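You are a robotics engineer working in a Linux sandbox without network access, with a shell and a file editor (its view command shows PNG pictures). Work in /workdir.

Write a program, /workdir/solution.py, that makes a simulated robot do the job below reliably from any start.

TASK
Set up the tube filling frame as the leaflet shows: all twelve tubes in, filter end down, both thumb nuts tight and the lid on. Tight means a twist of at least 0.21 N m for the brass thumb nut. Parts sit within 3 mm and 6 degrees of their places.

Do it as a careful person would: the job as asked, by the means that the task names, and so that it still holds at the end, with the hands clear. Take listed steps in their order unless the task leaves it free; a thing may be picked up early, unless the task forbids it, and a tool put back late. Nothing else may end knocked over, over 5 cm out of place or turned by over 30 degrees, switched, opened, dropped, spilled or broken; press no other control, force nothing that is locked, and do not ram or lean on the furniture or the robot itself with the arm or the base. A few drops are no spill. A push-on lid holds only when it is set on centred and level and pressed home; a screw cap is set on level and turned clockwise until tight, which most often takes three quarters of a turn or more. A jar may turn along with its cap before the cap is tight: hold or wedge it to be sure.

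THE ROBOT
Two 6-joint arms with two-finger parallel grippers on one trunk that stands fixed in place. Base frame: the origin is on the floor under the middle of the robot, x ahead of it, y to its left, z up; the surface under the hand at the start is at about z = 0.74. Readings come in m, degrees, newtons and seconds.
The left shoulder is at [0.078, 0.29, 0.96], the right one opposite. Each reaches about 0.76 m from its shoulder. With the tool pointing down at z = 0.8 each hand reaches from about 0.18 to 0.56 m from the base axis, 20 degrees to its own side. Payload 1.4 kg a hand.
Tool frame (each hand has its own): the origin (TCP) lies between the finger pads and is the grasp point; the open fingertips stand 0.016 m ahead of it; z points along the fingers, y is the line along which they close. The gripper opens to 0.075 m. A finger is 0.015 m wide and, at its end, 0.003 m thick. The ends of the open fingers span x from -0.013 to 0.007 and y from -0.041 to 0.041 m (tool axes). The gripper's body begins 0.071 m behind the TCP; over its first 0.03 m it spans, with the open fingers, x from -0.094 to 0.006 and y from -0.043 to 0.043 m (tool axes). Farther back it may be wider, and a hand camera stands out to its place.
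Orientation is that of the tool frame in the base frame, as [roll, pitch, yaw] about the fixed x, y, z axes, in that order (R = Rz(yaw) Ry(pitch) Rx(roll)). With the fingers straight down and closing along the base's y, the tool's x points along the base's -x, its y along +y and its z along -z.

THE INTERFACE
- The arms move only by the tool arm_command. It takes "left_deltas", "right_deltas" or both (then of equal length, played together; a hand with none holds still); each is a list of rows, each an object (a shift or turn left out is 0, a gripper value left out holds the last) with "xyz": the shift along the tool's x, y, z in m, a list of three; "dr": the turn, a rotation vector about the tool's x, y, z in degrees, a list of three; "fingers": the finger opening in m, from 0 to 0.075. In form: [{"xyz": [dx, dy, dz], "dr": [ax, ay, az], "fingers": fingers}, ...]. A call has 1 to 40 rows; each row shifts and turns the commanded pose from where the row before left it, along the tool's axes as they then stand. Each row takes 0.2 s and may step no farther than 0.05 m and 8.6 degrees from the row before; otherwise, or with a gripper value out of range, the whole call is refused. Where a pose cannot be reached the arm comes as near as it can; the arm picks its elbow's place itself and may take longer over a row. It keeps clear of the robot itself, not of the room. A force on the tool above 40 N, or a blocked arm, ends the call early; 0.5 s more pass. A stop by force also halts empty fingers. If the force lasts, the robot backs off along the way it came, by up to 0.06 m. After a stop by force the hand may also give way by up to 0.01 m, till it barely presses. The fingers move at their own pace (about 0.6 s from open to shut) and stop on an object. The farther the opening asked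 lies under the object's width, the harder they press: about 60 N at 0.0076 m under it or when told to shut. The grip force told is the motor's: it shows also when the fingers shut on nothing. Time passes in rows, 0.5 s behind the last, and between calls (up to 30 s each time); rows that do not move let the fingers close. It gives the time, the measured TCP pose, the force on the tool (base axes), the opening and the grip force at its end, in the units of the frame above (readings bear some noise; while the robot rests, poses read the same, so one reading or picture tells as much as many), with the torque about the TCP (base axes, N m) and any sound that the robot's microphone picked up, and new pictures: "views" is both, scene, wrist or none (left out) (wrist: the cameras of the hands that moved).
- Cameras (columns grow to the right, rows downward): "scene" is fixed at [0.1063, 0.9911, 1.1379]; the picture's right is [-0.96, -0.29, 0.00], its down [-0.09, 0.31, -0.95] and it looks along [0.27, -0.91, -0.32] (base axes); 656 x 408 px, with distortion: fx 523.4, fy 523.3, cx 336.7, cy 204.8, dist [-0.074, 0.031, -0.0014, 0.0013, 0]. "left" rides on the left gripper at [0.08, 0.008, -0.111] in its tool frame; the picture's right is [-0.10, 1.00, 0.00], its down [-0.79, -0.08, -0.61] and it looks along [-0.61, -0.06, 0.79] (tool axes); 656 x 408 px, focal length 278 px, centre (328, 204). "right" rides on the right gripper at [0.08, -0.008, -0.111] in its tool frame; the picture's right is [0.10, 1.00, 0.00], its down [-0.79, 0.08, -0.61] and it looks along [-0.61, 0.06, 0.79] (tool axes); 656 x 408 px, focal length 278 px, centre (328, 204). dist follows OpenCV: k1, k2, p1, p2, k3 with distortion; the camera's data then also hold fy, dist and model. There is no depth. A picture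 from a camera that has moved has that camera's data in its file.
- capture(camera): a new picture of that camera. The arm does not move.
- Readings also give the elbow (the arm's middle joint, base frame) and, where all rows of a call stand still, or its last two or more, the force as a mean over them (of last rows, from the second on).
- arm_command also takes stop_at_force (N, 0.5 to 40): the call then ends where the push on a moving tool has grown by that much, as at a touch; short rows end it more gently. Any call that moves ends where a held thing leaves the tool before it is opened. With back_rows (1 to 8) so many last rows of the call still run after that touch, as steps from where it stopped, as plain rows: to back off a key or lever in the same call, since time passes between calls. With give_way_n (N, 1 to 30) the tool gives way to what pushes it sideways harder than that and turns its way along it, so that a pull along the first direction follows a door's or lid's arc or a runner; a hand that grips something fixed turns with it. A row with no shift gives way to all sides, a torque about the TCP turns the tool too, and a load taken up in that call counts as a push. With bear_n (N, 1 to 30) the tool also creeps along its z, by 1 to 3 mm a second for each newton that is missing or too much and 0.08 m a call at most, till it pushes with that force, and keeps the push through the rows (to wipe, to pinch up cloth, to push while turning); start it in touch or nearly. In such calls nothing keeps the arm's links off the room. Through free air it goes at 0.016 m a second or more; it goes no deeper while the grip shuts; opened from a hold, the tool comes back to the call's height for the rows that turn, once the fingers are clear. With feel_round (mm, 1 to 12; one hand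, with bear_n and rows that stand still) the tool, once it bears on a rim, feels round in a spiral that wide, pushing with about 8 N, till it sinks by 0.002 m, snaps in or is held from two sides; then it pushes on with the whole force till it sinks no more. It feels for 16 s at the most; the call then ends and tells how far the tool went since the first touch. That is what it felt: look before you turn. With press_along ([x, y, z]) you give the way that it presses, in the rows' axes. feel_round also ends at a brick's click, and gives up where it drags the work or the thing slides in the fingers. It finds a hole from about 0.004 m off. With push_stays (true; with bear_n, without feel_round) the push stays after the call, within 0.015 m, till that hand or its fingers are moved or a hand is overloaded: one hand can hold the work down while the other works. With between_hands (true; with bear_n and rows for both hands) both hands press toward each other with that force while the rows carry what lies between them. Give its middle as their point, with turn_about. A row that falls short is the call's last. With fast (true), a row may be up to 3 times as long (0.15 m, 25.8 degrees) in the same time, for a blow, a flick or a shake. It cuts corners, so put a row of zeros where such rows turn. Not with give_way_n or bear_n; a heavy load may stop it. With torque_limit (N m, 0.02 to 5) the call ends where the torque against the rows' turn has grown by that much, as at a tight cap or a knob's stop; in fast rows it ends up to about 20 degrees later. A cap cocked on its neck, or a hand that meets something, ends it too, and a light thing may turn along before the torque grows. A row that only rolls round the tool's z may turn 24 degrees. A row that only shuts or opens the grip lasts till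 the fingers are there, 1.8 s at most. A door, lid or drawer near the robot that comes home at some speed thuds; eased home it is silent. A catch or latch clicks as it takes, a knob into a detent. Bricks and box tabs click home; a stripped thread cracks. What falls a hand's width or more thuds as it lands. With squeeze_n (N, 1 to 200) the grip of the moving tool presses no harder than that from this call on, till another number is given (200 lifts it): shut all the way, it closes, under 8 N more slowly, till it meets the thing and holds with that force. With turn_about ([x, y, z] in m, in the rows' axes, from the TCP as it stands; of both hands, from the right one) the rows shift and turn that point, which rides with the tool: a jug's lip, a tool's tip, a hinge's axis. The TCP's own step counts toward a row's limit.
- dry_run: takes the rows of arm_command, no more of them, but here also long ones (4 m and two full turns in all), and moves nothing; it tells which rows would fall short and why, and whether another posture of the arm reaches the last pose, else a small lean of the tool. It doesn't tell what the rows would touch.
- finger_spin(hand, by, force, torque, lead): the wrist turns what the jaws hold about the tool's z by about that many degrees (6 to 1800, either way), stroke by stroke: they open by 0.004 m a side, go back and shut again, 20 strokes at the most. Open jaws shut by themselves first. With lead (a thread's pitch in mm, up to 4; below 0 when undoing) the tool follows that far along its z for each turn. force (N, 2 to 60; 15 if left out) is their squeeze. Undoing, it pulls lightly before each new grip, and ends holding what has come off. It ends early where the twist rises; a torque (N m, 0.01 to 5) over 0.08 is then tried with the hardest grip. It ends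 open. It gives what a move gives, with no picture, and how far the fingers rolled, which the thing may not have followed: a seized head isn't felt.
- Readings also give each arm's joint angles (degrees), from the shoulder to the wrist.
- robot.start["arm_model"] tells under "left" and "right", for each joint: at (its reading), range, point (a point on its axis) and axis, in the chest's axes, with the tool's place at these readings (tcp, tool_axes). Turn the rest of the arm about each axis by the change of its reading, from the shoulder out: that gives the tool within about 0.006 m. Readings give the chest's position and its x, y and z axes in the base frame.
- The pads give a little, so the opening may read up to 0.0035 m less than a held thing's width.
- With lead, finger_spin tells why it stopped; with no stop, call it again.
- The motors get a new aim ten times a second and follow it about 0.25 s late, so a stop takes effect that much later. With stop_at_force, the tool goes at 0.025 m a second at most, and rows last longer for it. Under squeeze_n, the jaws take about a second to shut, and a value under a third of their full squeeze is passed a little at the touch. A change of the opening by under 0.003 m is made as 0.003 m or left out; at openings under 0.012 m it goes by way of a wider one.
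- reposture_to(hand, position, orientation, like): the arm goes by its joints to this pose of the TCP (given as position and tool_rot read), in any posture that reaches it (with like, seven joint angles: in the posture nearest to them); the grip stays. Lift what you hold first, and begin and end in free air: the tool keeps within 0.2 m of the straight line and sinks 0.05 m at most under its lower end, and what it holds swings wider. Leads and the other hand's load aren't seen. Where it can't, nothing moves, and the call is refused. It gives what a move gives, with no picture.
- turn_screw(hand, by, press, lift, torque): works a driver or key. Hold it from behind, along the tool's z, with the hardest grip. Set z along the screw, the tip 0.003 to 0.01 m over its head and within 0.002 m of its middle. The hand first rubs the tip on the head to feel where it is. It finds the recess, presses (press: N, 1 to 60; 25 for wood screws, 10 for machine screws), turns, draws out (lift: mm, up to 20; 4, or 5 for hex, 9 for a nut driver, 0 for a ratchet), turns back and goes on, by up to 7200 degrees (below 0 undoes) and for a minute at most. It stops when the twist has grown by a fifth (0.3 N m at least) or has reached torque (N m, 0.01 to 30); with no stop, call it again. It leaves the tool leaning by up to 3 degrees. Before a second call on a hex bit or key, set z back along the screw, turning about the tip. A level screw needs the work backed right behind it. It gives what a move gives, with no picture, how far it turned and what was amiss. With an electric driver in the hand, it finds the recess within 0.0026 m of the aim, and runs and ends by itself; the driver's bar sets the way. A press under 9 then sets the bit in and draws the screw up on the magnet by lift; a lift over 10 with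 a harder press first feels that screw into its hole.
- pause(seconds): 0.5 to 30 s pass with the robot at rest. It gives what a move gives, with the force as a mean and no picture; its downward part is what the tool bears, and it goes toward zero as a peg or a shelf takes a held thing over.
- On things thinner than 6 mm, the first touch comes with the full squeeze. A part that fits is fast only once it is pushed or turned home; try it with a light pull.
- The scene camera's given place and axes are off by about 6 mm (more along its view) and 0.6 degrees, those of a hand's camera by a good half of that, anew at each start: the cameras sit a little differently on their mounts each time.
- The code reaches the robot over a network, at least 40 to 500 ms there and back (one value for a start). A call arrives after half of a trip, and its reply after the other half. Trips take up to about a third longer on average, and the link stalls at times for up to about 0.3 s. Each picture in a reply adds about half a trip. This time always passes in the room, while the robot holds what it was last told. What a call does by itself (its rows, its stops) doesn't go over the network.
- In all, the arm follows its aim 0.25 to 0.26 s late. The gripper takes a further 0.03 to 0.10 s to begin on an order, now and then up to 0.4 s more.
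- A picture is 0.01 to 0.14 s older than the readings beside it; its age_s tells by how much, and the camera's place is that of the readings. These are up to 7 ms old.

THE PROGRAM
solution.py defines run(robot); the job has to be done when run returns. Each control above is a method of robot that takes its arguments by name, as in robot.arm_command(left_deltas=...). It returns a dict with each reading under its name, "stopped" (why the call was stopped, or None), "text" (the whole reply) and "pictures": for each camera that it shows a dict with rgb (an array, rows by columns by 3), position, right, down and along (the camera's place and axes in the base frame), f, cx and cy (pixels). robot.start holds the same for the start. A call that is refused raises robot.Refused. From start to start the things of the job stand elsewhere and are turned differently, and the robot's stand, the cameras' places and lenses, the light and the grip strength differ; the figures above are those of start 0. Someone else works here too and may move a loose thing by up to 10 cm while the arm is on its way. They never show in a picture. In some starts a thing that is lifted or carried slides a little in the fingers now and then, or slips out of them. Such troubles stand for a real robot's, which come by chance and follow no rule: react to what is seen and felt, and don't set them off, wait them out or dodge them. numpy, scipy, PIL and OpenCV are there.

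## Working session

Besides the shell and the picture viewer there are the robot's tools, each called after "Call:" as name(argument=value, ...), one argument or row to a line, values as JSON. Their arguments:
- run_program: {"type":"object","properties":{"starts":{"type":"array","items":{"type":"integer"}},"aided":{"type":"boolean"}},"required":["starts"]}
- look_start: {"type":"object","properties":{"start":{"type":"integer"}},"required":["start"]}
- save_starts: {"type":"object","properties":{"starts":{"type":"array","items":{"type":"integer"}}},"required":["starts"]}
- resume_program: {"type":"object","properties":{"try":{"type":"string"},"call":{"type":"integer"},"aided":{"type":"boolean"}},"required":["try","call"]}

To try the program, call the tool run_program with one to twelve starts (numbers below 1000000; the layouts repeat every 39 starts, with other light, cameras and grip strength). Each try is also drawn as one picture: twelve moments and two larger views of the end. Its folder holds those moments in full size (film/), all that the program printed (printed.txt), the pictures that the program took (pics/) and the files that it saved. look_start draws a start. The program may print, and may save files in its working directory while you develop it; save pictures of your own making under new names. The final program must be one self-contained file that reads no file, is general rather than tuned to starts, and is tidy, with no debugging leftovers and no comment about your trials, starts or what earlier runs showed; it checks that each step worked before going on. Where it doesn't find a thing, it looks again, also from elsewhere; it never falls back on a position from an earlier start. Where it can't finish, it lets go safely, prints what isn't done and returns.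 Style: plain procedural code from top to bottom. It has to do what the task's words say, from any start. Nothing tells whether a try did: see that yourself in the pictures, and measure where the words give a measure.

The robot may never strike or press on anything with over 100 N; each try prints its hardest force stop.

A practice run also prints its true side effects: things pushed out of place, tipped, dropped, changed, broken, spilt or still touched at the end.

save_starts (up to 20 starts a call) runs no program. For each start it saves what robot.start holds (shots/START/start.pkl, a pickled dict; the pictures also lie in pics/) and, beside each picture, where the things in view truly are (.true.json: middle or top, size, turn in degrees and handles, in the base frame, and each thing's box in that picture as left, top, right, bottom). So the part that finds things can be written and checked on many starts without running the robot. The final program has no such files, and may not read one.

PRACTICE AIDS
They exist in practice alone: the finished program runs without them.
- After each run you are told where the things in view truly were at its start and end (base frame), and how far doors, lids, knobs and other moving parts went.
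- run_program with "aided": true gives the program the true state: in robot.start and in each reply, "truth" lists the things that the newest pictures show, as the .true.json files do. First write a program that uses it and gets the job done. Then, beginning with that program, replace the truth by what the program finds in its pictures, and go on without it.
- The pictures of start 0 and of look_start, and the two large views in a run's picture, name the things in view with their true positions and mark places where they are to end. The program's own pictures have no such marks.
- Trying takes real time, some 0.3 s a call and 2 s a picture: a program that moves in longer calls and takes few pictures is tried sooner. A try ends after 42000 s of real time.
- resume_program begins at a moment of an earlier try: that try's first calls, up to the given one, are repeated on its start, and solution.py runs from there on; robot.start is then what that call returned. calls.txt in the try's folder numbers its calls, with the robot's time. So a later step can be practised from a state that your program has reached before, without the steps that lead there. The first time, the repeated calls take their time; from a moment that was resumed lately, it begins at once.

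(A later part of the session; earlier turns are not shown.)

```bash
cd /workdir; cat src/e_plan.py
```

```text
# ---------------------------------------------------------------- grasps and seats

IMPOSSIBLE = 20
WIDTH = {"base": 8, "pad": 56, "block": 56, "tray": 56, "tube": 8, "sleeve": 22, "nut": 28.5, "lid": 20}
OPENING = {"base": 32, "pad": 75, "block": 75, "tray": 75, "tube": 22, "sleeve": 40, "nut": 46, "lid": 40}
# what a part rests on in the frame, at which places and height, and how far it goes down to get there
SEATS = {
    "pad": ("base", [(0, 0)], 16, POST_TOP - 16),
    "block": ("base", [(0, 0)], 24, POST_TOP - 24),
    "tube": ("block", BLOCK_HOLES, 0, 30),
    "sleeve": ("base", [(x, 0) for x in POSTS], 54, POST_TOP - 54),
    "tray": ("base", [(0, 0)], 125, POST_TOP - 125),
    "nut": ("base", [(x, 0) for x in POSTS], 141, POST_TOP - 141),
    "lid": ("tray", [(0, 0)], 17.5, 6),
}
YAWS = np.arange(0, 360, 15)
PINCH_OPENING = 29


def gripping(x, lowest, yaw, tilt, lean=0):
    """A tool pose with the pads about a point this far ahead of a part's middle, and the lower tip at this height."""
    pose = pointing(0, 0, 0, 0, tilt, lean)
    tips = apply(pose, corners((-5, -39, 16), (7, 39, 16)))
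    return turn(2, yaw * DEG) @ shift(x - 6 * pose[0, 2], -6 * pose[1, 2], lowest - tips[:, 2].min()) @ pose


def grasp_table(part):
    """The tool's poses on a part as it takes it and as it then holds it, and what each grasp costs."""
    tilts = (-8, 0, 9, 18, 27, 36, 44)
    rows = {
        "tube": [(0, 72, 0, t, 0, abs(t - 16) / 20) for t in (10, 16, 23, 30, 36, 42, 47)],
        "sleeve": [(-3, np.clip(1.3 * t, 38, 52), 0, t, 0, abs(t - 20) / 30) for t in (0, 10, 20, 30, 40, 50, 58, 68)],
        "nut": [(-2.5, 15.5, 0, t, 0, abs(t - 10) / 25) for t in (0, 10, 20, 30, 40, 49, 56)]
        + [(-2.5 * np.sign(t), 14, 0, t, 0, 2 + abs(t) / 25) for t in (-70, -55, -42, -30, 64, 76)],
        "lid": [(-2, 12.5, yaw, t, 0, t / 40) for yaw in YAWS[:12] for t in (0, 15, 30, 42, 53)],
        "pad": [(x, 1.5, 0, t, 0, abs(t) / 40 + abs(x) / 70) for x in (2, -30, -58) for t in tilts],
        "block": [(x, 6 - abs(lean) / 4, 0, t, lean, abs(t) / 40 + abs(x) / 30 + abs(lean) / 8)
                  for x in (2, -25) for t in tilts for lean in (0, -8, 8, -15, 15)],
        "tray": [(x, 2.5, 0, t, lean, abs(t) / 40 + abs(x) / 30 + abs(lean) / 6)
                 for x in (0, -35) for t in tilts for lean in (0, -9, 9)],
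    }[part]
    taking = np.array([gripping(*row[:5]) for row in rows])
    return taking, taking @ turn(0, -np.array(rows)[:, 4] * DEG), np.array(rows)[:, 5]


GRASPS = {part: grasp_table(part) for part in SEATS}


def symmetries(name):
    return turn(2, (YAWS if kind(name) in ("tube", "sleeve", "nut") else np.array([0, 180])) * DEG)


def spun(name, poses, grasps):
    """Tool poses for part poses, by grasp and by the turns that leave the part the same."""
    return poses[..., None, None, :, :] @ (symmetries(name) @ grasps[:, None])


def pose_costs(hand, poses, opening=0, maps=None):
    """What tool poses cost for being near the joints' limits, postures that have failed, and things in the maps."""
    angles = true_joints(hand, poses)
    room = joint_room(hand, angles) / DEG
    costs = np.where(room > 0, 1.5 * ramp(room, 16, 0) ** 2, IMPOSSIBLE - room / 4)
    costs += 0.15 * abs(angles[..., 4:]).sum(-1) + 1.5 * (room > 0) * ramp(angles[..., 2], 48 * DEG, 32 * DEG) ** 2
    for failed_hand, posture in S["failures"][1:]:
        costs += 2 * (failed_hand == hand) * ramp(length(angles - posture), 25 * DEG, 10 * DEG)
    if maps is not None and (room > 0).any():
        points = hand_points(hand, opening)
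        touching, near = (crowding(hand, angles[room > 0], points, maps, level) for level in (0, 1))
        costs[room > 0] += IMPOSSIBLE * (touching > 0) + np.minimum(near / 60, 2)
    return costs


def table_costs(hand, name, poses, grasps, maps=None):
    """The cost of taking a part from, or setting it on, these poses; by pose, grasp and turn."""
    tools = spun(name, poses, grasps)
    lifted = shift(0, 0, 30 if kind(name) == "tube" else 15) @ tools
    return np.maximum(pose_costs(hand, tools, OPENING[kind(name)], maps), pose_costs(hand, lifted))


def seat_costs(hand, name, seats, grasps, maps):
    """The cost of seating a part, by seat, grasp and turn, and how far above its seat it has to be let go."""
    tools, depth = spun(name, seats, grasps), SEATS[kind(name)][3]
    sliding = kind(name) in ("pad", "block", "sleeve")
    drops = np.arange(0, 61, 6) if sliding else np.array([8 * (name in TUBES)])
    costs = np.array([pose_costs(hand, shift(0, 0, drop) @ tools, OPENING[kind(name)], maps) + drop / 25
                      for drop in drops])
    return costs.min(0) + pose_costs(hand, shift(0, 0, depth + 10) @ tools), drops[costs.argmin(0)]


def free_seats(name):
    """The places in the frame that are still open to a part. For a tube, those farthest from the hand come first."""
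    support, places, height, _ = SEATS[kind(name)]
    taken = [S["pose"][other][:2, 3] for other in children(support) if kind(other) == kind(name) and other != name]
    seats = np.array([shift(x, y, height) for x, y in places if all(length(spot - (x, y)) > 10 for spot in taken)])
    if kind(name) == "tube":
        distances = length((where(support) @ seats)[:, :3, 3] - SHOULDER[nearer_hand("rack")][:3, 3])
        return seats[[distances.argmax()]]
    return seats


def seat_poses(name):
    """The free seats in the room, also where the part below isn't in the frame yet."""
    support = SEATS[kind(name)][0]
    if support == "base" or seated(support):
        return where(support) @ free_seats(name)
    return where("base") @ shift(0, 0, SEATS[support][2]) @ free_seats(name)


def seated(name):
    return S["parent"].get(name) == SEATS[kind(name)][0]


def nearer_hand(name):
    return "left" if where(name)[1, 3] > 0 else "right"


def in_batches(rate, items):
    """Rate many items a few at a time, which spares memory."""
    return np.concatenate([rate(items[i:i + 200]) for i in range(0, len(items), 200)])


def best(costs):
    return np.unravel_index(costs.argmin(), costs.shape)


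def pick_costs(name, maps):
    taking, _, costs = GRASPS[kind(name)]
    return {hand: table_costs(hand, name, where(name), taking, maps) + costs[:, None] for hand in SIDE}


def grasp_poses(name, grasp, spin):
    """The tool's pose on a part as it takes it and as it then holds it."""
    return [symmetries(name)[spin] @ poses[grasp] for poses in GRASPS[kind(name)][:2]]


def holds_on(name):
    """The tool's pose on a held part as it is and as it was meant to be, and whether these are nearly the same."""
    holds = np.array([inverse(S["pose"][name]), S["hold"][name]])
    return holds, (abs(to_step(inverse(holds[1]) @ holds[0])) < spread(6, 7)).all()


def direct_plan(name):
    """The cheapest way to take a part straight to its seat: cost, hand and grasp."""
    maps, holding, plans = obstacles(), GRASPS[kind(name)][1], []
    for hand, picks in pick_costs(name, maps).items():
        costs = picks + seat_costs(hand, name, seat_poses(name), holding, maps)[0].min((0, 2))[:, None]
        plans.append((costs.min(), hand, grasp_poses(name, *best(costs))))
    return min(plans, key=lambda plan: plan[0])


def grasp_costs(name):
    return {hand: GRASPS[kind(name)][2] for hand in SIDE}


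def onward_costs(name):
    """For each hand and grasp, the cost of seating a part that has been taken."""
    _, holding, costs = GRASPS[kind(name)]
    maps = obstacles([name])
    return {hand: costs + seat_costs(hand, name, seat_poses(name), holding, maps)[0].min((0, 2)) for hand in SIDE}


def outline_points(name):
    _, _, _, _, half_x, half_y, _, _ = SOLIDS[kind(name)][0]
    return lattice((-half_x, -half_y, 0), (half_x, half_y, 0), 18)


def stage_plan(name, holds, onward, keep_clear=None):
    """The best spot on the table to set a part on: cost, hand, number of the hold, and the part's pose there.

    For each hand, holds gives the tool's poses on the held part and their costs.
    """
    taking, maps = GRASPS[kind(name)][0], obstacles([name])
    blocked = (part_heights(standing([name])) > 0) | (S["ground"] > 0)
    room = distance_from(blocked if keep_clear is None else blocked | keep_clear)
    yaws = np.arange(0, np.pi, np.pi / 18) if len(symmetries(name)) == 2 else np.zeros(1)
    spots = flat(*np.meshgrid(np.arange(200, 720, 18), np.arange(-600, 720, 24), yaws)).reshape(-1, 4, 4)
    index = cells(apply(spots, outline_points(name)))
    gaps, inland = room[index].min(1), S["inland"][index].min(1)
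    extra = 2 * ramp(gaps, 65, 15) ** 2 + 2 * ramp(inland, 30, -10) ** 2
    extra = extra + length(spots[:, :2, 3] - where(name)[:2, 3]) / 600
    spots, extra = (each[(gaps > 16) & (inland > (-10 if len(yaws) > 1 else 12))] for each in (spots, extra))

    def rate(chosen, maps):
        sets = [(hand, table_costs(hand, name, spots[chosen], poses, maps) + costs[:, None])
                for hand, (poses, costs) in holds.items() if len(poses)]
        takes = [(table_costs(hand, name, spots[chosen], taking[costs <= costs.min() + 4], maps).min(2)
                  + costs[costs <= costs.min() + 4]).min(1) for hand, costs in onward.items()]
        return sets, extra[chosen] + np.min([costs.min((1, 2)) for _, costs in sets], 0) + 0.5 * np.min(takes, 0)

    plans = [(np.inf, None, None, None)]
    if not len(spots) or not any(len(poses) for poses, _ in holds.values()):
        return plans[0]
    totals = in_batches(lambda chosen: rate(chosen, None)[1], np.arange(len(spots)))
    for spot in np.argsort(totals)[:150]:
        if totals[spot] + 0.5 > min(plan[0] for plan in plans):
            break
        sets, total = rate([spot], maps)
        hand, costs = min(sets, key=lambda each: each[1].min())
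        if costs.min() < IMPOSSIBLE:
            _, hold, spin = best(costs)
            plans.append((total[0], hand, hold, spots[spot] @ symmetries(name)[spin]))
    return min(plans, key=lambda plan: plan[0])


def relay_plan(name, onward, keep_clear=None):
    """The cheapest way to move a part to a better spot: cost, hand and grasp."""
    holding, picks = GRASPS[kind(name)][1], pick_costs(name, obstacles())
    usable = {hand: np.argsort(costs.min(1))[:min(8, (costs.min(1) < IMPOSSIBLE).sum())]
              for hand, costs in picks.items()}
    holds = {hand: (holding[grasps], picks[hand].min(1)[grasps]) for hand, grasps in usable.items()}
    cost, hand, hold, _ = stage_plan(name, holds, onward, keep_clear)
    if hand is None:
        return cost, None, None
    grasp = usable[hand][hold]
    return cost, hand, grasp_poses(name, grasp, picks[hand][grasp].argmin())


def pinch_plan(name):
    """How to pinch a far nut by its rim: cost, hand, the tool's pose about the nut, and the stretch to bring it in."""
    maps, plans = obstacles([name]), [(IMPOSSIBLE, None, None, None)]
    for hand, slant, roll, distance in itertools.product(SIDE, (0, -15, 15, -30, 30), (-90, 90), (45, 70, 100)):
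        yaw = azimuth(hand, where(name)) / DEG + slant
        way = np.array([np.cos(yaw * DEG), np.sin(yaw * DEG)])
        hold = pointing(*-4 * way, 21.5, yaw, 69) @ turn(2, roll * DEG) @ shift(-1, 0, -16)
        poses = shift(*-np.outer(way, np.linspace(0, distance + 25, 5))) @ upright(name) @ hold
        cost = pose_costs(hand, poses, PINCH_OPENING, maps).max() + abs(slant) / 30 + 100 / distance
        plans.append((cost, hand, hold, -distance * way))
    return min(plans, key=lambda plan: plan[0])


# ---------------------------------------------------------------- towing

# the height of a post's top, or of the mouth of a post hole
TOW_HEIGHT = {"base": POST_TOP, "pad": 8, "block": 30, "tray": 9}
TOW_STEP = 12


def station_costs(poses):
    """How well the frame could be put together with the base at these poses."""
    def least(hand, x, z, tools, costs):
        return (pose_costs(hand, (poses @ shift(x, 0, z))[:, None] @ np.array(tools)) + costs).min(1)

    def either(name, *arguments):
        return np.min([least(hand, *arguments) + 3 * (hand != nearer_hand(name)) for hand in SIDE], 0)

    tilts, height = np.repeat([0, 10, 20, 27], 2), POST_TOP + 32
    along = [pointing(0, 0, 0, yaw, tilt) for yaw, tilt in zip([0, 180] * 4, tilts)]
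    slants = np.repeat([8, 24, 42], 12)
    round_about = [pointing(0, 0, 0, yaw, tilt) for yaw, tilt in zip(np.tile(YAWS[::2], 3), slants)]
    costs = 2 * either("pad", 0, height, along, np.minimum(tilts, 8) / 8 + tilts / 40)
    costs += either("tray", 0, height, along, tilts / 40)
    for x in POSTS:
        costs += np.min([least(hand, x, height + 10, round_about, (slants / 30) ** 2) for hand in SIDE], 0)
        reach = np.min([length((poses @ shift(x) - SHOULDER[hand])[:, :2, 3]) for hand in SIDE], 0)
        costs += (np.maximum(reach - 490, 0) / 45) ** 2
        costs += least(nearer_hand("rack"), 0.7 * x, 160, round_about, abs(slants - 26) / 15)
    inland = S["inland"][cells(apply(poses, outline_points("base")))].min(1)
    gaps = distance_from(part_heights(["rack"]) > 0)[cells(apply(poses, outline_points("base")))].min(1)
    return costs + 3 * ramp(inland, 20, -25) ** 2 + 4 * ramp(gaps, 70, 10) ** 2


def tow_poses(name):
    """Tool poses for towing, about the point towed, and their costs."""
    if name == "base":
        rows = [(-54 / np.cos(tilt * DEG), yaw, tilt) for yaw in YAWS for tilt in (12, 24, 35, 45, 55)]
        return np.array([pointing(0, 0, *row) for row in rows]), abs(np.array(rows)[:, 2] - 30) / 30
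    slants = list(itertools.product((24, 34, 45), (0, 25, 45))) + [(34, 53), (24, 59)]
    rows = [(yaw, tilt, lean) for yaw in YAWS for tilt, size in slants for lean in {size, -size}]
    costs = abs(np.array(rows)[:, 1] - 36) / 30 + abs(np.array(rows)[:, 2]) / 20
    return np.array([pointing(0, 0, 0, *row) for row in rows]) @ shift(-7, 0, -16), costs


def tow_hold(name, start, end, maps):
    """The best way to hold a part while a point of it is towed: cost, hand, and the tool's pose at the start."""
    poses, costs = tow_poses(name)
    points = np.linspace(start, end, 2 + int(length(end - start) / 45))
    costs = costs + 1.2 * (1 + poses[:, :2, 2] @ unit(end - start) / length(poses[:, :2, 2]))
    tools, plans = shift(*points.T, TOW_HEIGHT[name])[:, None] @ poses, [(np.inf, None, None)]
    for hand in SIDE:
        rough = costs + pose_costs(hand, tools).max(0)
        chosen = np.argsort(rough)[:min(40, (rough < IMPOSSIBLE).sum())]
        if len(chosen):
            fine = costs[chosen] + pose_costs(hand, tools[:, chosen], OPENING["base"] * (name == "base"), maps).max(0)
            plans.append((fine.min(), hand, tools[0, chosen[fine.argmin()]]))
    return min(plans, key=lambda plan: plan[0])


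def tow_step(name, states, posts, ways):
    """Where parts (x, y, yaw) get to as the point at a post is towed a step. The base rides on its far end."""
    axes = np.c_[np.cos(states[:, 2]), np.sin(states[:, 2])]
    trail = 215 if name == "base" else 155
    yaws = states[:, 2] + np.sign(posts) * (axes[:, 0] * ways[:, 1] - axes[:, 1] * ways[:, 0]) * TOW_STEP / trail
    points = states[:, :2] + posts[:, None] * axes + TOW_STEP * ways
    return np.c_[points - posts[:, None] * np.c_[np.cos(yaws), np.sin(yaws)], yaws]


def tow_plan(name, goal_costs, proven):
    """Up to four tows that bring a part to a good pose, and the loose parts that are in their way.

    A tow is its post, its way, and the part's states along it. A plan counts once its last pose is proven.
    """
    maps = obstacles()
    loose = [other for other in children(None) if other not in (name, "rack", "base")
             and min(costs.min() for costs in pick_costs(other, maps).values()) < IMPOSSIBLE]
    room = distance_from((part_heights(standing(loose + family(name))) > 0) | (S["ground"] > 0))
    owners = sum((distance_from(part_heights([other]) > 0) < (38 if name == "base" else 20)) << i
                 for i, other in enumerate(loose)) + np.zeros(GRID_SHAPE, int)
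    tolls = np.array([sum(1.5 + (other in LONG_PARTS) for i, other in enumerate(loose) if hit >> i & 1)
                      for hit in range(1 << len(loose))])
    outline, pose, reach = outline_points(name), where(name), 715 if name == "base" else 750
    needed = min(18, room[cells(apply(pose, outline))].min() - 1)
    beam = [(0.0, np.r_[pose[:2, 3], heading(pose)], 0, [])]
    plans = [(goal_costs(pose[None])[0], 0, [])]
    for _ in range(4):
        origins, posts, angles = (each.ravel() for each in np.meshgrid(range(len(beam)), POSTS, YAWS * DEG))
        ways, hits = np.c_[np.cos(angles), np.sin(angles)], np.array([each[2] for each in beam])[origins]
        paths, alive, ends = [np.array([each[1] for each in beam])[origins]], np.ones(len(origins), bool), []
        reached, least_inland = np.ones((2, len(origins)), bool), -np.inf
        for step in range(22):
            poses = flat(*paths[-1].T)
            points, index = (poses @ shift(posts))[:, :2, 3], cells(apply(poses, outline))
            for i, hand in enumerate(SIDE):
                away = points - SHOULDER[hand][:2, 3]
                reached[i] &= (length(away) < reach) & (length(away) > 240) & ((unit(away) * ways).sum(1) < 0.4)
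            pulled = ((points - poses[:, :2, 3]) * ways).sum(1) > -45
            inland = S["inland"][index].min(1)
            alive &= reached.any(0) & pulled & (room[index].min(1) > needed) & (inland > least_inland)
            least_inland = np.maximum(least_inland, np.minimum(-12, inland - 3))
            hits = hits | np.bitwise_or.reduce(owners[index], 1) * (step > 1)
            ends += [(i, step, hits[i]) for i in np.flatnonzero(alive) if step > 1 and step % 2 == 0]
            paths.append(tow_step(name, paths[-1], posts, ways))
        if not ends:
            break
        paths, (tows, steps, hits) = np.array(paths), np.array(ends).T
        states = paths[steps, tows]
        spent = np.array([each[0] for each in beam])[origins[tows]] + 1 + steps * TOW_STEP / 300
        order = np.argsort(spent + tolls[hits])
        order = order[np.unique((states[order] / (14, 14, 0.13)).round(), axis=0, return_index=True)[1]]
        totals = spent[order] + tolls[hits[order]] + in_batches(goal_costs, flat(*states[order].T))
        ranked = [(total, i, beam[origins[k]][3] + [(posts[k], ways[k], paths[:steps[i] + 1, k])])
                  for total, i, k in sorted(zip(totals, order, tows[order]))]
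        plans += [(total, hits[i], moves) for total, i, moves in ranked[:300]]
        varied = np.unique([(states[i] / (45, 45, 0.35)).round() for _, i, _ in ranked], axis=0, return_index=True)[1]
        beam = [(spent[i], states[i], hits[i], moves) for _, i, moves in (ranked[k] for k in sorted(varied)[:45])]
    return first_sound_plan(name, sorted(plans, key=lambda plan: plan[0]), loose, proven)


def tow_ends(post, path):
    return (flat(*path[[0, -1]].T) @ shift(post))[:, :2, 3]


def tow_cost(name, post, path, maps):
    """The cost of a tow, made in halves where no hold serves for all of it, and the states of its first stretch."""
    cost, half = tow_hold(name, *tow_ends(post, path), maps)[0], len(path) // 2
    if cost < IMPOSSIBLE or half < 3:
        return cost / 2 if cost < IMPOSSIBLE else np.inf, path
    cost, stretch = tow_cost(name, post, path[:half + 1], maps)
    return cost if cost == np.inf else cost + 2 + tow_cost(name, post, path[half:], maps)[0], stretch


def first_sound_plan(name, plans, loose, proven):
    """Of plans in the order of their cost, the best whose tows a hand can make."""
    spaces, holds, found = {}, {}, (np.inf, [], [])
    for cost, hit, moves in plans[:400]:
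        if cost + 1 > found[0]:
            break
        blockers = [other for i, other in enumerate(loose) if hit >> i & 1]
        if hit not in spaces:
            spaces[hit] = obstacles(family(name) + blockers)
        for post, _, path in moves:
            key = (hit, post, path.tobytes())
            if cost < found[0]:
                holds[key] = holds.get(key) or tow_cost(name, post, path, spaces[hit])[0]
                cost += holds[key]
        if cost < found[0]:
            cost += proven(flat(*moves[-1][2][-1]) if moves else where(name), spaces[hit])
        if cost < found[0]:
            found = (cost, moves, blockers)
    return found[1:]


def fetch_plan(name):
    """Tows that bring a flat part to where a hand can take it."""
    (taking, _, own), onward = GRASPS[kind(name)], onward_costs(name)
    later = {hand: np.minimum(costs, own + 3 + min(each.min() for each in onward.values()))
             for hand, costs in onward.items()}

    def costs(poses, maps=None):
        return np.min([(table_costs(hand, name, poses, taking, maps).min(-1) + later[hand]).min(-1)
                       for hand in SIDE], 0)

    def proven(pose, maps):
        cost = costs(pose, maps)
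        return cost - costs(pose) if cost < IMPOSSIBLE else np.inf

    return tow_plan(name, costs, proven)


def swept(name, moves, margin):
    """The part of the table that a part covers along its tows, with a margin."""
    area = np.zeros(GRID_SHAPE, bool)
    for _, _, path in moves:
        area[cells(apply(flat(*path.T), outline_points(name)))] = True
    return distance_from(area) < margin


def reach_to(name):
    return length((where(name) - SHOULDER[nearer_hand(name)])[:2, 3])


def lane_to(name):
    """The part of the table that a hand needs to reach for a far part, and the loose parts on it, nearest first."""
    points, area = apply(where(name), outline_points(name)), np.zeros(GRID_SHAPE, bool)
    area[cells(np.linspace(points, points + 160 * unit(SHOULDER[nearer_hand(name)][:3, 3] - points), 12))] = True
    gaps = distance_from(area)
    loose = [other for other in children(None) if other not in (name, "rack", "base")]
    return gaps < 50, sorted((other for other in loose if gaps[part_heights([other]) > 0].min() < 50), key=reach_to)
```

```bash
cd /workdir; cat src/g_job.py; cat dev/sim.py
```

```text
# ---------------------------------------------------------------- handling

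MISHAPS = (RuntimeError, LookupError, ValueError)
SQUEEZE = {"base": 200, "pad": 200, "block": 200, "tray": 200, "tube": 22, "sleeve": 20, "nut": 20, "lid": 20}


def make_room(hand, poses):
    """Note where a hand is going to work, and park the other one if it is near."""
    angles = true_joints(hand, np.vstack([shift(0, 0, 60) @ np.array(poses), poses]))
    S["posture"] = hand, angles[len(poses)]
    if arm_gap(hand, np.vstack([line(angles_now(hand), angles[0]), angles])).min() < 50:
        park(OTHER[hand])


def approach(hand, name, offset, opening):
    """Go over a pose given on a part, and look. Gives whether the part is still as it was thought to be."""
    expected, root = where(name), S["parent"][name] or name
    make_room(hand, [expected @ offset])
    view = observe(travel(hand, above(hand, expected @ offset, opening), opening, look=True))
    if not view["shown"] & {name, root}:
        locate(root)
        make_room(hand, [expected @ offset])
        travel(hand, above(hand, expected @ offset, opening), opening)
    points = part_points(name)
    return length(apply(where(name), points) - apply(expected, points)).max() < 8


def come_down(hand, goal, within=1.2, heights=(12,)):
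    """Go down to a pose by stages. A touch within the last few mm counts as being there."""
    travel(hand, shift(0, 0, heights[0]) @ goal)
    for height, lower in zip(heights, heights[1:] + (0,)):
        settle(hand, shift(0, 0, height) @ goal, within=within)
        slide(hand, shift(0, 0, lower) @ goal, 6, rest=2)
    for _ in range(2):
        miss = (goal - tool(hand))[:3, 3]
        if (miss[2] < -1.2 or length(miss[:2]) > 2 * within) and not (touches(hand) and length(miss) < 4.5):
            creep(hand, (0, 0, 0), miss * (0.6, 0.6, 1 if miss[2] < 0 else 0.5))


def grip(hand, name, firmly=False):
    """Shut the fingers, and check by their opening that the part is between them."""
    set_fingers(hand, 0, 6, squeeze_n=200 if firmly else SQUEEZE[kind(name)])
    if not -4.5 < S["opening"][hand] - WIDTH[kind(name)] < 3 + 12 * abs(tool(hand)[2, 1]):
        gap = S["opening"][hand]
        S["doubted"].add(name)
        set_fingers(hand, OPENING[kind(name)], 4)
        raise RuntimeError(f"the fingers met {gap:.0f} mm instead of the {kind(name)}")


def pick(hand, name, grasp):
    """Take a part and lift it clear. Gives whether it was still there to be taken."""
    taking, holding = grasp
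    if not approach(hand, name, taking, OPENING[kind(name)]):
        return False
    come_down(hand, where(name) @ taking, heights=(30, 8) if kind(name) in ("tube", "sleeve") else (14,))
    grip(hand, name)
    held = inverse(holding) @ taking @ inverse(tool(hand)) @ where(name)
    held[1, 3] -= (held @ holding)[1, 3]
    lean = abs(np.arcsin(taking[2, 1])) / DEG
    set_pose(name, hand, tool(hand) @ held, spread((1 + lean / 4, 1, 1 + lean / 4), (1, 0.7, 1 + lean / 4)), tool(hand))
    S["hold"][name] = holding
    slide(hand, shift(0, 0, 30 if kind(name) == "tube" else 15) @ tool(hand), 8, afresh=MASS[kind(name)] > 0.1)
    check_hold(hand, name, rise(hand, look=True))
    return True


def check_hold(hand, name, view):
    """Check by the opening and by a picture that a part is in the hand; in doubt, the other hand has a look."""
    if S["opening"][hand] < WIDTH[kind(name)] - 5:
        raise RuntimeError(f"the {kind(name)} has slipped out")
    if name not in observe(view)["shown"] | view["hidden"] and name not in look_at_part(name)["shown"]:
        S["doubted"].add(name)
        raise RuntimeError(f"the {kind(name)} doesn't sit in the hand as it should")
    return view


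def let_go(hand, name, parent, pose, deviations):
    """Open the fingers, draw back and look. Till the part shows at this pose, it is in doubt."""
    set_pose(name, parent, pose, deviations)
    S["doubted"].add(name)
    set_fingers(hand, OPENING[kind(name)] - 3 * (name in TUBES), 4)
    observe(rise(hand, look=True))


def put_on_table(hand, name, onward, keep_clear=None):
    """Set a held part down. One that hangs askew is set down as it was taken, which brings it level."""
    holds, as_meant = holds_on(name)
    costs = np.array([IMPOSSIBLE * (name in S["doubted"]), 1 if as_meant else 6])
    _, _, hold, spot = stage_plan(name, {hand: (holds, costs)}, onward, keep_clear)
    if spot is None:
        raise RuntimeError(f"no room to set the {kind(name)} down")
    make_room(hand, [spot @ holds[hold]])
    view = travel(hand, above(hand, spot @ holds[hold], S["opening"][hand]), look=True)
    if hold and not as_meant:
        set_pose(name, hand, tool(hand) @ inverse(holds[hold]), spread(3, 3))
    else:
        observe(view)
    come_down(hand, shift(0, 0, -1) @ spot @ inverse(S["pose"][name]), 1.5)
    pose = where(name)
    let_go(hand, name, None, flat(pose[0, 3], pose[1, 3], heading(pose)), on_table(2, 2))


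def hole_points(name):
    """The points of a part that have to meet a post or a hole."""
    return np.array([(x, 0.0, 0.0) for x in (POSTS if name in LONG_PARTS + ("lid",) else (0,))])


def seat_errors(name, seat):
    """How far a held part's hole points are from its seat: sideways and upward."""
    misses = apply(where(name), hole_points(name)) - apply(where(SEATS[kind(name)][0]) @ seat, hole_points(name))
    return length(misses[:, :2]).max(), misses[:, 2].max()


def line_up(hand, name, seat, height, nudge):
    """Bring a held part over its seat, by pictures of both hands."""
    for attempt in range(5):
        goal = shift(*nudge, height) @ where(SEATS[kind(name)][0]) @ seat @ inverse(S["pose"][name])
        if settle(hand, goal, S["pose"][name][:3, 3], 0.7, 0.5 if len(hole_points(name)) > 1 else 1.2) and attempt > 0:
            return
        if attempt < 4:
            check_hold(hand, name, picture(hand))
        if attempt == 0:
            watch_over(hand, name, seat)


def watch_over(hand, name, seat):
    """Look at a held part and its seat with the other hand, across the line of sight of the hand that holds it."""
    support, _, _, depth = SEATS[kind(name)]
    heights = (-75, -35, 0, 20) if name in LONG_PARTS else (-5, 5, 15, 25, 35)
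    round_about = [(x, y, depth + z) for z in heights for x, y in ((-7, 0), (7, 0), (0, -7), (0, 7))]
    points = apply(where(support) @ seat, (hole_points(name)[:, None] + round_about).reshape(-1, 3))
    across = points.mean(0) - (tool(hand) @ S["mount"][hand])[:3, 3]
    view = look_at(points, ("base", support, name), [OTHER[hand]], across)
    if not view["shown"] & {"base", support}:
        locate("base")
    return view


def thread(hand, name, seat):
    """Start a held part onto its posts or into its hole; where it stands on the edge, lift it and try beside."""
    depth = SEATS[kind(name)][3]
    push = min(depth + 1, 12 if name in LONG_PARTS else 9)
    lead = S["lead"].setdefault((hand, kind(name)), 0.4 * unit((where(name) - SHOULDER[hand])[:2, 3]))
    for attempt in range(12):
        nudge = 0.4 * np.sqrt(max(attempt - 2, 0)) * np.array([np.cos(2.4 * attempt), np.sin(2.4 * attempt)])
        line_up(hand, name, seat, depth + 3.5, nudge + lead)
        sink = seat_errors(name, seat)[1] - depth + push
        view = slide(hand, shift(0, 0, -sink) @ tool(hand), 2.5, rest=2, look=True)
        loosen(name, spread(1.5, 1.5), tool(hand))
        check_hold(hand, name, view)
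        watch_over(hand, name, seat)
        sideways, height = seat_errors(name, seat)
        if sideways < 3.5 and height < depth - 0.55 * push:
            lead *= 0.9
            return
        lead[:] = np.clip(lead - 0.3 * (where(name) - where(SEATS[kind(name)][0]) @ seat)[:2, 3].clip(-2, 2), -1.5, 1.5)
        slide(hand, shift(0, 0, depth + 6 - height) @ tool(hand), 4, afresh=True)
        loosen(name, spread(1, 1), tool(hand))
    raise RuntimeError(f"the {kind(name)} doesn't go onto its place")


def put_in_frame(hand, name):
    """Seat a held part. Gives False if this hold doesn't allow it."""
    support, _, _, depth = SEATS[kind(name)]
    holds, as_meant = holds_on(name)
    costs, drops = seat_costs(hand, name, seat_poses(name), holds[:1 + as_meant], obstacles())
    costs[:, 1:] += 1
    if (costs.min() >= IMPOSSIBLE or name in S["doubted"]) and name not in TUBES:
        return False
    place, _, spin = best(costs)
    seat, drop = free_seats(name)[place] @ symmetries(name)[spin], drops[best(costs)]

    def goal(height):
        return shift(0, 0, height) @ where(support) @ seat @ inverse(S["pose"][name])

    make_room(hand, [goal(0), goal(depth)])
    view = check_hold(hand, name, travel(hand, above(hand, goal(depth + 8), S["opening"][hand]), look=True))
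    if not view["shown"] & {"base", support}:
        watch_over(hand, name, seat)
    travel(hand, goal(depth + 8))
    thread(hand, name, seat)
    press = 6 if name == "lid" else 1
    slide(hand, shift(0, 0, drop - press - seat_errors(name, seat)[1]) @ tool(hand), 5, stop_at_force=28)
    let_go(hand, name, support, where(support) @ seat, spread(0.8 if kind(name) == "tube" else 0.3, (0.4, 0.4, 1.5)))
    return True


def tow(name, post, way, path):
    """Tow a flat part by a fingertip in its post hole, or the base by its post."""
    maps = obstacles(family(name))
    path = tow_cost(name, post, path, maps)[1]
    start, end = tow_ends(post, path)
    _, hand, hold = tow_hold(name, start, end, maps)
    if hand is None:
        raise RuntimeError(f"no hand can tow the {kind(name)}")
    hold = inverse(where(name)) @ hold
    make_room(hand, [shift(*(end - start)) @ where(name) @ hold])
    if not approach(hand, name, shift(0, 0, 6) @ hold, OPENING["base"] * (name == "base")):
        return
    begin_at = where(name) @ hold
    if name == "base":
        come_down(hand, begin_at)
        grip(hand, name)
    else:
        come_down(hand, shift(*-way, 2) @ begin_at, 0.8, (5,))
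        slide(hand, shift(*begin_at[:2, 3] - way - tool(hand)[:2, 3], -9) @ tool(hand), 3)
    try:
        haul(hand, end - start + 3 * way * (name != "base"), name == "base")
    finally:
        gone = (tool(hand) - begin_at)[:2, 3]
        pose = flat(*path[int(np.clip(gone @ way / TOW_STEP + 0.5, 0, len(path) - 1))])
        set_pose(name, None, shift(*start + gone - apply(pose, (post, 0, 0))[:2]) @ pose, on_table(8, 14))
        if name == "base":
            set_fingers(hand, OPENING["base"], 4)
    if name != "base":
        slide(hand, shift(0, 0, 22) @ tool(hand), 6, afresh=True)
    if name not in observe(rise(hand, look=True))["shown"]:
        locate(name)


def haul(hand, stretch, lifting):
    """Walk the hand over a level stretch, lifting the end of what it grips or else pressing its fingertip in."""
    start, distance, way = tool(hand), length(stretch), unit(stretch)
    bear(hand, np.array((0, 0, 6) if lifting else (*3 * way, -3)))
    if lifting and (tool(hand) - start)[2, 3] < 7:
        bear(hand, np.array((0, 0, 8.5)))
    marks = [-np.inf] * 3 + [0]
    while marks[-1] < distance - 5 and marks[-1] > marks[-4] + 8:
        goal = shift(*min(distance, marks[-1] + 25) * way, 3 if lifting else (tool(hand) - start)[2, 3]) @ start
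        slide(hand, goal, 8, rest=0)
        marks.append((tool(hand) - start)[:2, 3] @ way)
    if lifting:
        slide(hand, shift(0, 0, (start - tool(hand))[2, 3]) @ tool(hand), 8, rest=0)
    bear(hand, np.zeros(3))


def draw_in(name):
    """Bring a nut in from beyond the usual grasps. The hand lies on its side and pinches the rim of the head.

    The nut hangs askew in this pinch, so the fingers open by stages. They leave it with the head midway between them.
    """
    _, hand, hold, stretch = pinch_plan(name)
    if hand is None:
        raise RuntimeError("the nut is out of reach")
    back = shift(*25 * unit(stretch))
    if not approach(hand, name, inverse(where(name)) @ back @ upright(name) @ hold, PINCH_OPENING):
        return
    come_down(hand, back @ upright(name) @ hold)
    observe(picture(hand))
    start = upright(name) @ hold
    slide(hand, start, 3, rest=2)
    settle(hand, start, (1, 0, 16), 1.2)
    try:
        set_fingers(hand, 0, 6, squeeze_n=SQUEEZE["nut"])
        if not 9 < S["opening"][hand] < 16:
            raise RuntimeError("the fingers have missed the nut's rim")
        for step in ((0, 0, 5), (*stretch, 5), (*stretch, 1)):
            slide(hand, shift(*step) @ start, 4, rest=2)
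    finally:
        for opening in (16, PINCH_OPENING):
            set_fingers(hand, opening, 4)
        gone = (tool(hand) - start)[:2, 3]
        set_pose(name, None, shift(*gone) @ where(name), on_table(2, 6))
        settle(hand, shift(*gone + 3 * unit(stretch), 1) @ start, (1, 0, 16), 1.2)
        slide(hand, back @ shift(*gone, 2) @ start, 5)
    if name not in observe(rise(hand, look=True))["shown"]:
        locate(name)


def set_aside(name, onward, keep_clear):
    """Move a part out of an area. Gives whether a hand can do that."""
    _, hand, grasp = relay_plan(name, onward, keep_clear)
    if hand and pick(hand, name, grasp):
        put_on_table(hand, name, onward, keep_clear)
    return hand is not None


def tow_or_clear(name, moves, blockers):
    """Take the first step of a plan of tows: set aside what is in its way, else tow."""
    onward, margin = (grasp_costs, 60) if name == "base" else (onward_costs, 25)
    if not blockers:
        tow(name, *moves[0])
    elif not any(set_aside(other, onward(other), swept(name, moves, margin)) for other in blockers):
        raise RuntimeError(f"the way of the {name} can't be cleared")


def bring_in(name):
    """One step toward having a part in reach that no hand can take where it is."""
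    moves, blockers = fetch_plan(name) if name in LONG_PARTS else ([], [])
    if moves:
        return tow_or_clear(name, moves, blockers)
    lane, neighbours = lane_to(name)
    if any(set_aside(other, onward_costs(other), lane) for other in neighbours):
        return
    if neighbours and reach_to(neighbours[0]) < reach_to(name) - 30:
        bring_in(neighbours[0])
    elif name in NUTS and where(name)[2, 2] > 0.9:
        draw_in(name)
    else:
        raise RuntimeError(f"the {kind(name)} is out of reach")


def station_base():
    """One step toward having the base where the hands can work on it. Gives whether it is there."""
    moves, blockers = tow_plan("base", station_costs, lambda pose, maps: 0)
    if moves:
        tow_or_clear("base", moves, blockers)
    return not moves


def advance(name):
    """One step toward having a part in the frame. Gives whether it is there."""
    if seated(name):
        return True
    hand = carrier(name)
    if hand:
        if not put_in_frame(hand, name):
            put_on_table(hand, name, onward_costs(name))
        return False
    cost, hand, grasp = direct_plan(name)
    if cost >= IMPOSSIBLE:
        _, hand, grasp = relay_plan(name, onward_costs(name))
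    if hand:
        pick(hand, name, grasp)
    else:
        bring_in(name)
    return False


def free_hand(hand):
    """After a mishap: give up what has left the fingers, and bring the hand into free air."""
    for name in children(hand):
        if S["opening"][hand] < WIDTH[kind(name)] - 5 or "left the tool" in (S["reply"]["stopped"] or ""):
            forget(name)
    if not children(hand) and 3 < S["opening"][hand] < 60 and S["reply"][hand + "_finger_force"] > 3:
        set_fingers(hand, S["opening"][hand] + 12, 4)
    rise(hand)


def recover():
    for hand in sorted(SIDE, key=children, reverse=True):
        free_hand(hand)


def set_down_strays(wanted=()):
    """Set down what the hands hold, other than these parts. Gives whether there was anything."""
    strays = [name for hand in SIDE for name in children(hand) if name not in wanted]
    for name in strays:
        put_on_table(carrier(name), name, grasp_costs(name))
    return bool(strays)


def persist(step, *arguments):
    """Repeat a step till it tells that it is done, recovering from mishaps and making sure of parts in doubt."""
    S["failures"], shaken = [], False
    for _ in range(30):
        try:
            if shaken:
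                recover()
            shaken = False
            clear_doubts()
            if not set_down_strays(arguments) and step(*arguments):
                return
        except MISHAPS as mishap:
            print("Trying again:", mishap)
            shaken = True
            S["failures"].append(S["posture"])
            if len(S["failures"]) > 5:
                raise
    raise RuntimeError("the work doesn't come to an end")


def next_tube():
    shoulder = SHOULDER[nearer_hand("rack")][:3, 3]
    return min((name for name in TUBES if not seated(name)), key=lambda name: length(where(name)[:3, 3] - shoulder))
"""kinematic dry run of the whole job on a saved survey"""
import sys,build
from dbg import *
from mock import Mock
import types,traceback
def first(run):
    import glob,os
    c=sorted(int(os.path.basename(f)[:-4]) for f in glob.glob(f'/workdir/runs/{run}/ck/*.pkl'))
    return f'ck/{c[0]}.pkl' if c else 'end.pkl'
def dry(run,verbose=0,mutate=None):
    loadstate(run,first(run));label=mutate() if mutate else run;m.S.update(lead={},hold={},failures=[],posture=(None,np.zeros(6)));R=Mock(m,0);S=m.S;S.update(robot=R,doubted=set(),last={},random=np.random.default_rng(0))
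    for h in m.SIDE:
        P=m.link_frames(h,S['joints'][h])[6];R.r[h+'_position']=list((P[:3,3]+(0,0,740))/1000);R.r[h+'_tool_rot']=list(m.Rotation.from_matrix(P[:3,:3]).as_euler('xyz',degrees=True));R.r[h+'_opening']=0;R.r[h+'_torque']=[0,0,.5]
    m.FRICTION[:]=0;m.STIFFNESS[:]=10**8;m.note_readings(R.r);S['aim']=dict(S['joints']);S['bias']={h:np.zeros(6) for h in m.SIDE};S['slack']={h:np.zeros(6) for h in m.SIDE}
    log=[];m.print=lambda *a:log.append('RETRY('+str(a[1])+')')
    m.make_view=lambda h,p:dict(hand=h)
    def observe(v): v.update(shown=set(m.PARTS),hidden=set());S['doubted'].clear();return v
    m.observe=observe
    def grip(h,n,f=0): R.r[h+'_opening']=m.WIDTH[m.kind(n)]/1000;S['opening'][h]=m.WIDTH[m.kind(n)]
    m.grip=grip
    def wrap(name,f):
        o=ORIG.setdefault(name,getattr(m,name))
        def g(*a,**k):
            r=o(*a,**k);t=f(r,*a)
            if t: log.append(t)
            return r
        setattr(m,name,g)
    wrap('draw_in',lambda r,n:f'draw{m.length((m.where(n)-m.SHOULDER["right"])[:2,3]):.0f}')
    sf=ORIG.setdefault('set_fingers',m.set_fingers)
    m.set_fingers=lambda h,o,*a,**k:sf(h,12 if o==0 and k.get('squeeze_n')==20 else o,*a,**k)
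    wrap('tow',lambda r,n,p,w,pa:f'tow:{n}{len(pa)*12-12}')
    wrap('put_on_table',lambda r,h,n,*a:f'stage:{h[0]}{n}')
    wrap('put_in_frame',lambda r,h,n:r and m.kind(n)!='tube' and f'{h[0]}:{n}'+(f'(drop{S["drop"]:.0f})' if S.get("drop") else ''))
    o=ORIG.setdefault('let_go',m.let_go)
    def let_go(h,n,par,pose,dev): S['drop']=max(0,round(m.where(n)[2,3]-pose[2,3]));return o(h,n,par,pose,dev)
    m.let_go=let_go
    t=time.time();ims=[topview(label)];ok=True
    try:
        m.persist(m.station_base);log.append(f'st{m.station_costs(m.where("base")[None])[0]:.1f}');b=m.where('base');ims=None
        for n in ['pad','block']+['tube']*12+m.SLEEVES+['tray']+m.NUTS+['lid']:
            m.persist(m.advance,m.next_tube() if n=='tube' else n)
            for k in m.NUTS if n=='nut 2' else ():
                h,poses=m.stroke_plan(k)[1:];log.append(h and f'{h[0]}{len(poses)}');m.persist(m.tighten,k)
        for h in m.SIDE: m.withdraw(h)
    except Exception as e:
        ok=False;log.append(f'FAIL {n if "n" in dir() else ""} {e}')
        if verbose or not isinstance(e,RuntimeError): traceback.print_exc()
    print(label,f'{time.time()-t:.0f}s {__import__("resource").getrusage(0).ru_maxrss>>10}M {R.calls}c',' '.join(map(str,log)),flush=True)
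    fin=topview(label);pickle.dump({k:v for k,v in S.items() if k!='robot'},open('/tmp/simend.pkl','wb'));b=m.where('base');loadstate(run,first(run));mutate and mutate()
    return topview(label,[('base',b,(255,255,255))]) if ok else fin
ORIG={}
if __name__=='__main__':
    mont([dry(r,len(sys.argv)==2) for r in sys.argv[1:]],2,'/workdir/v/m.png')
```

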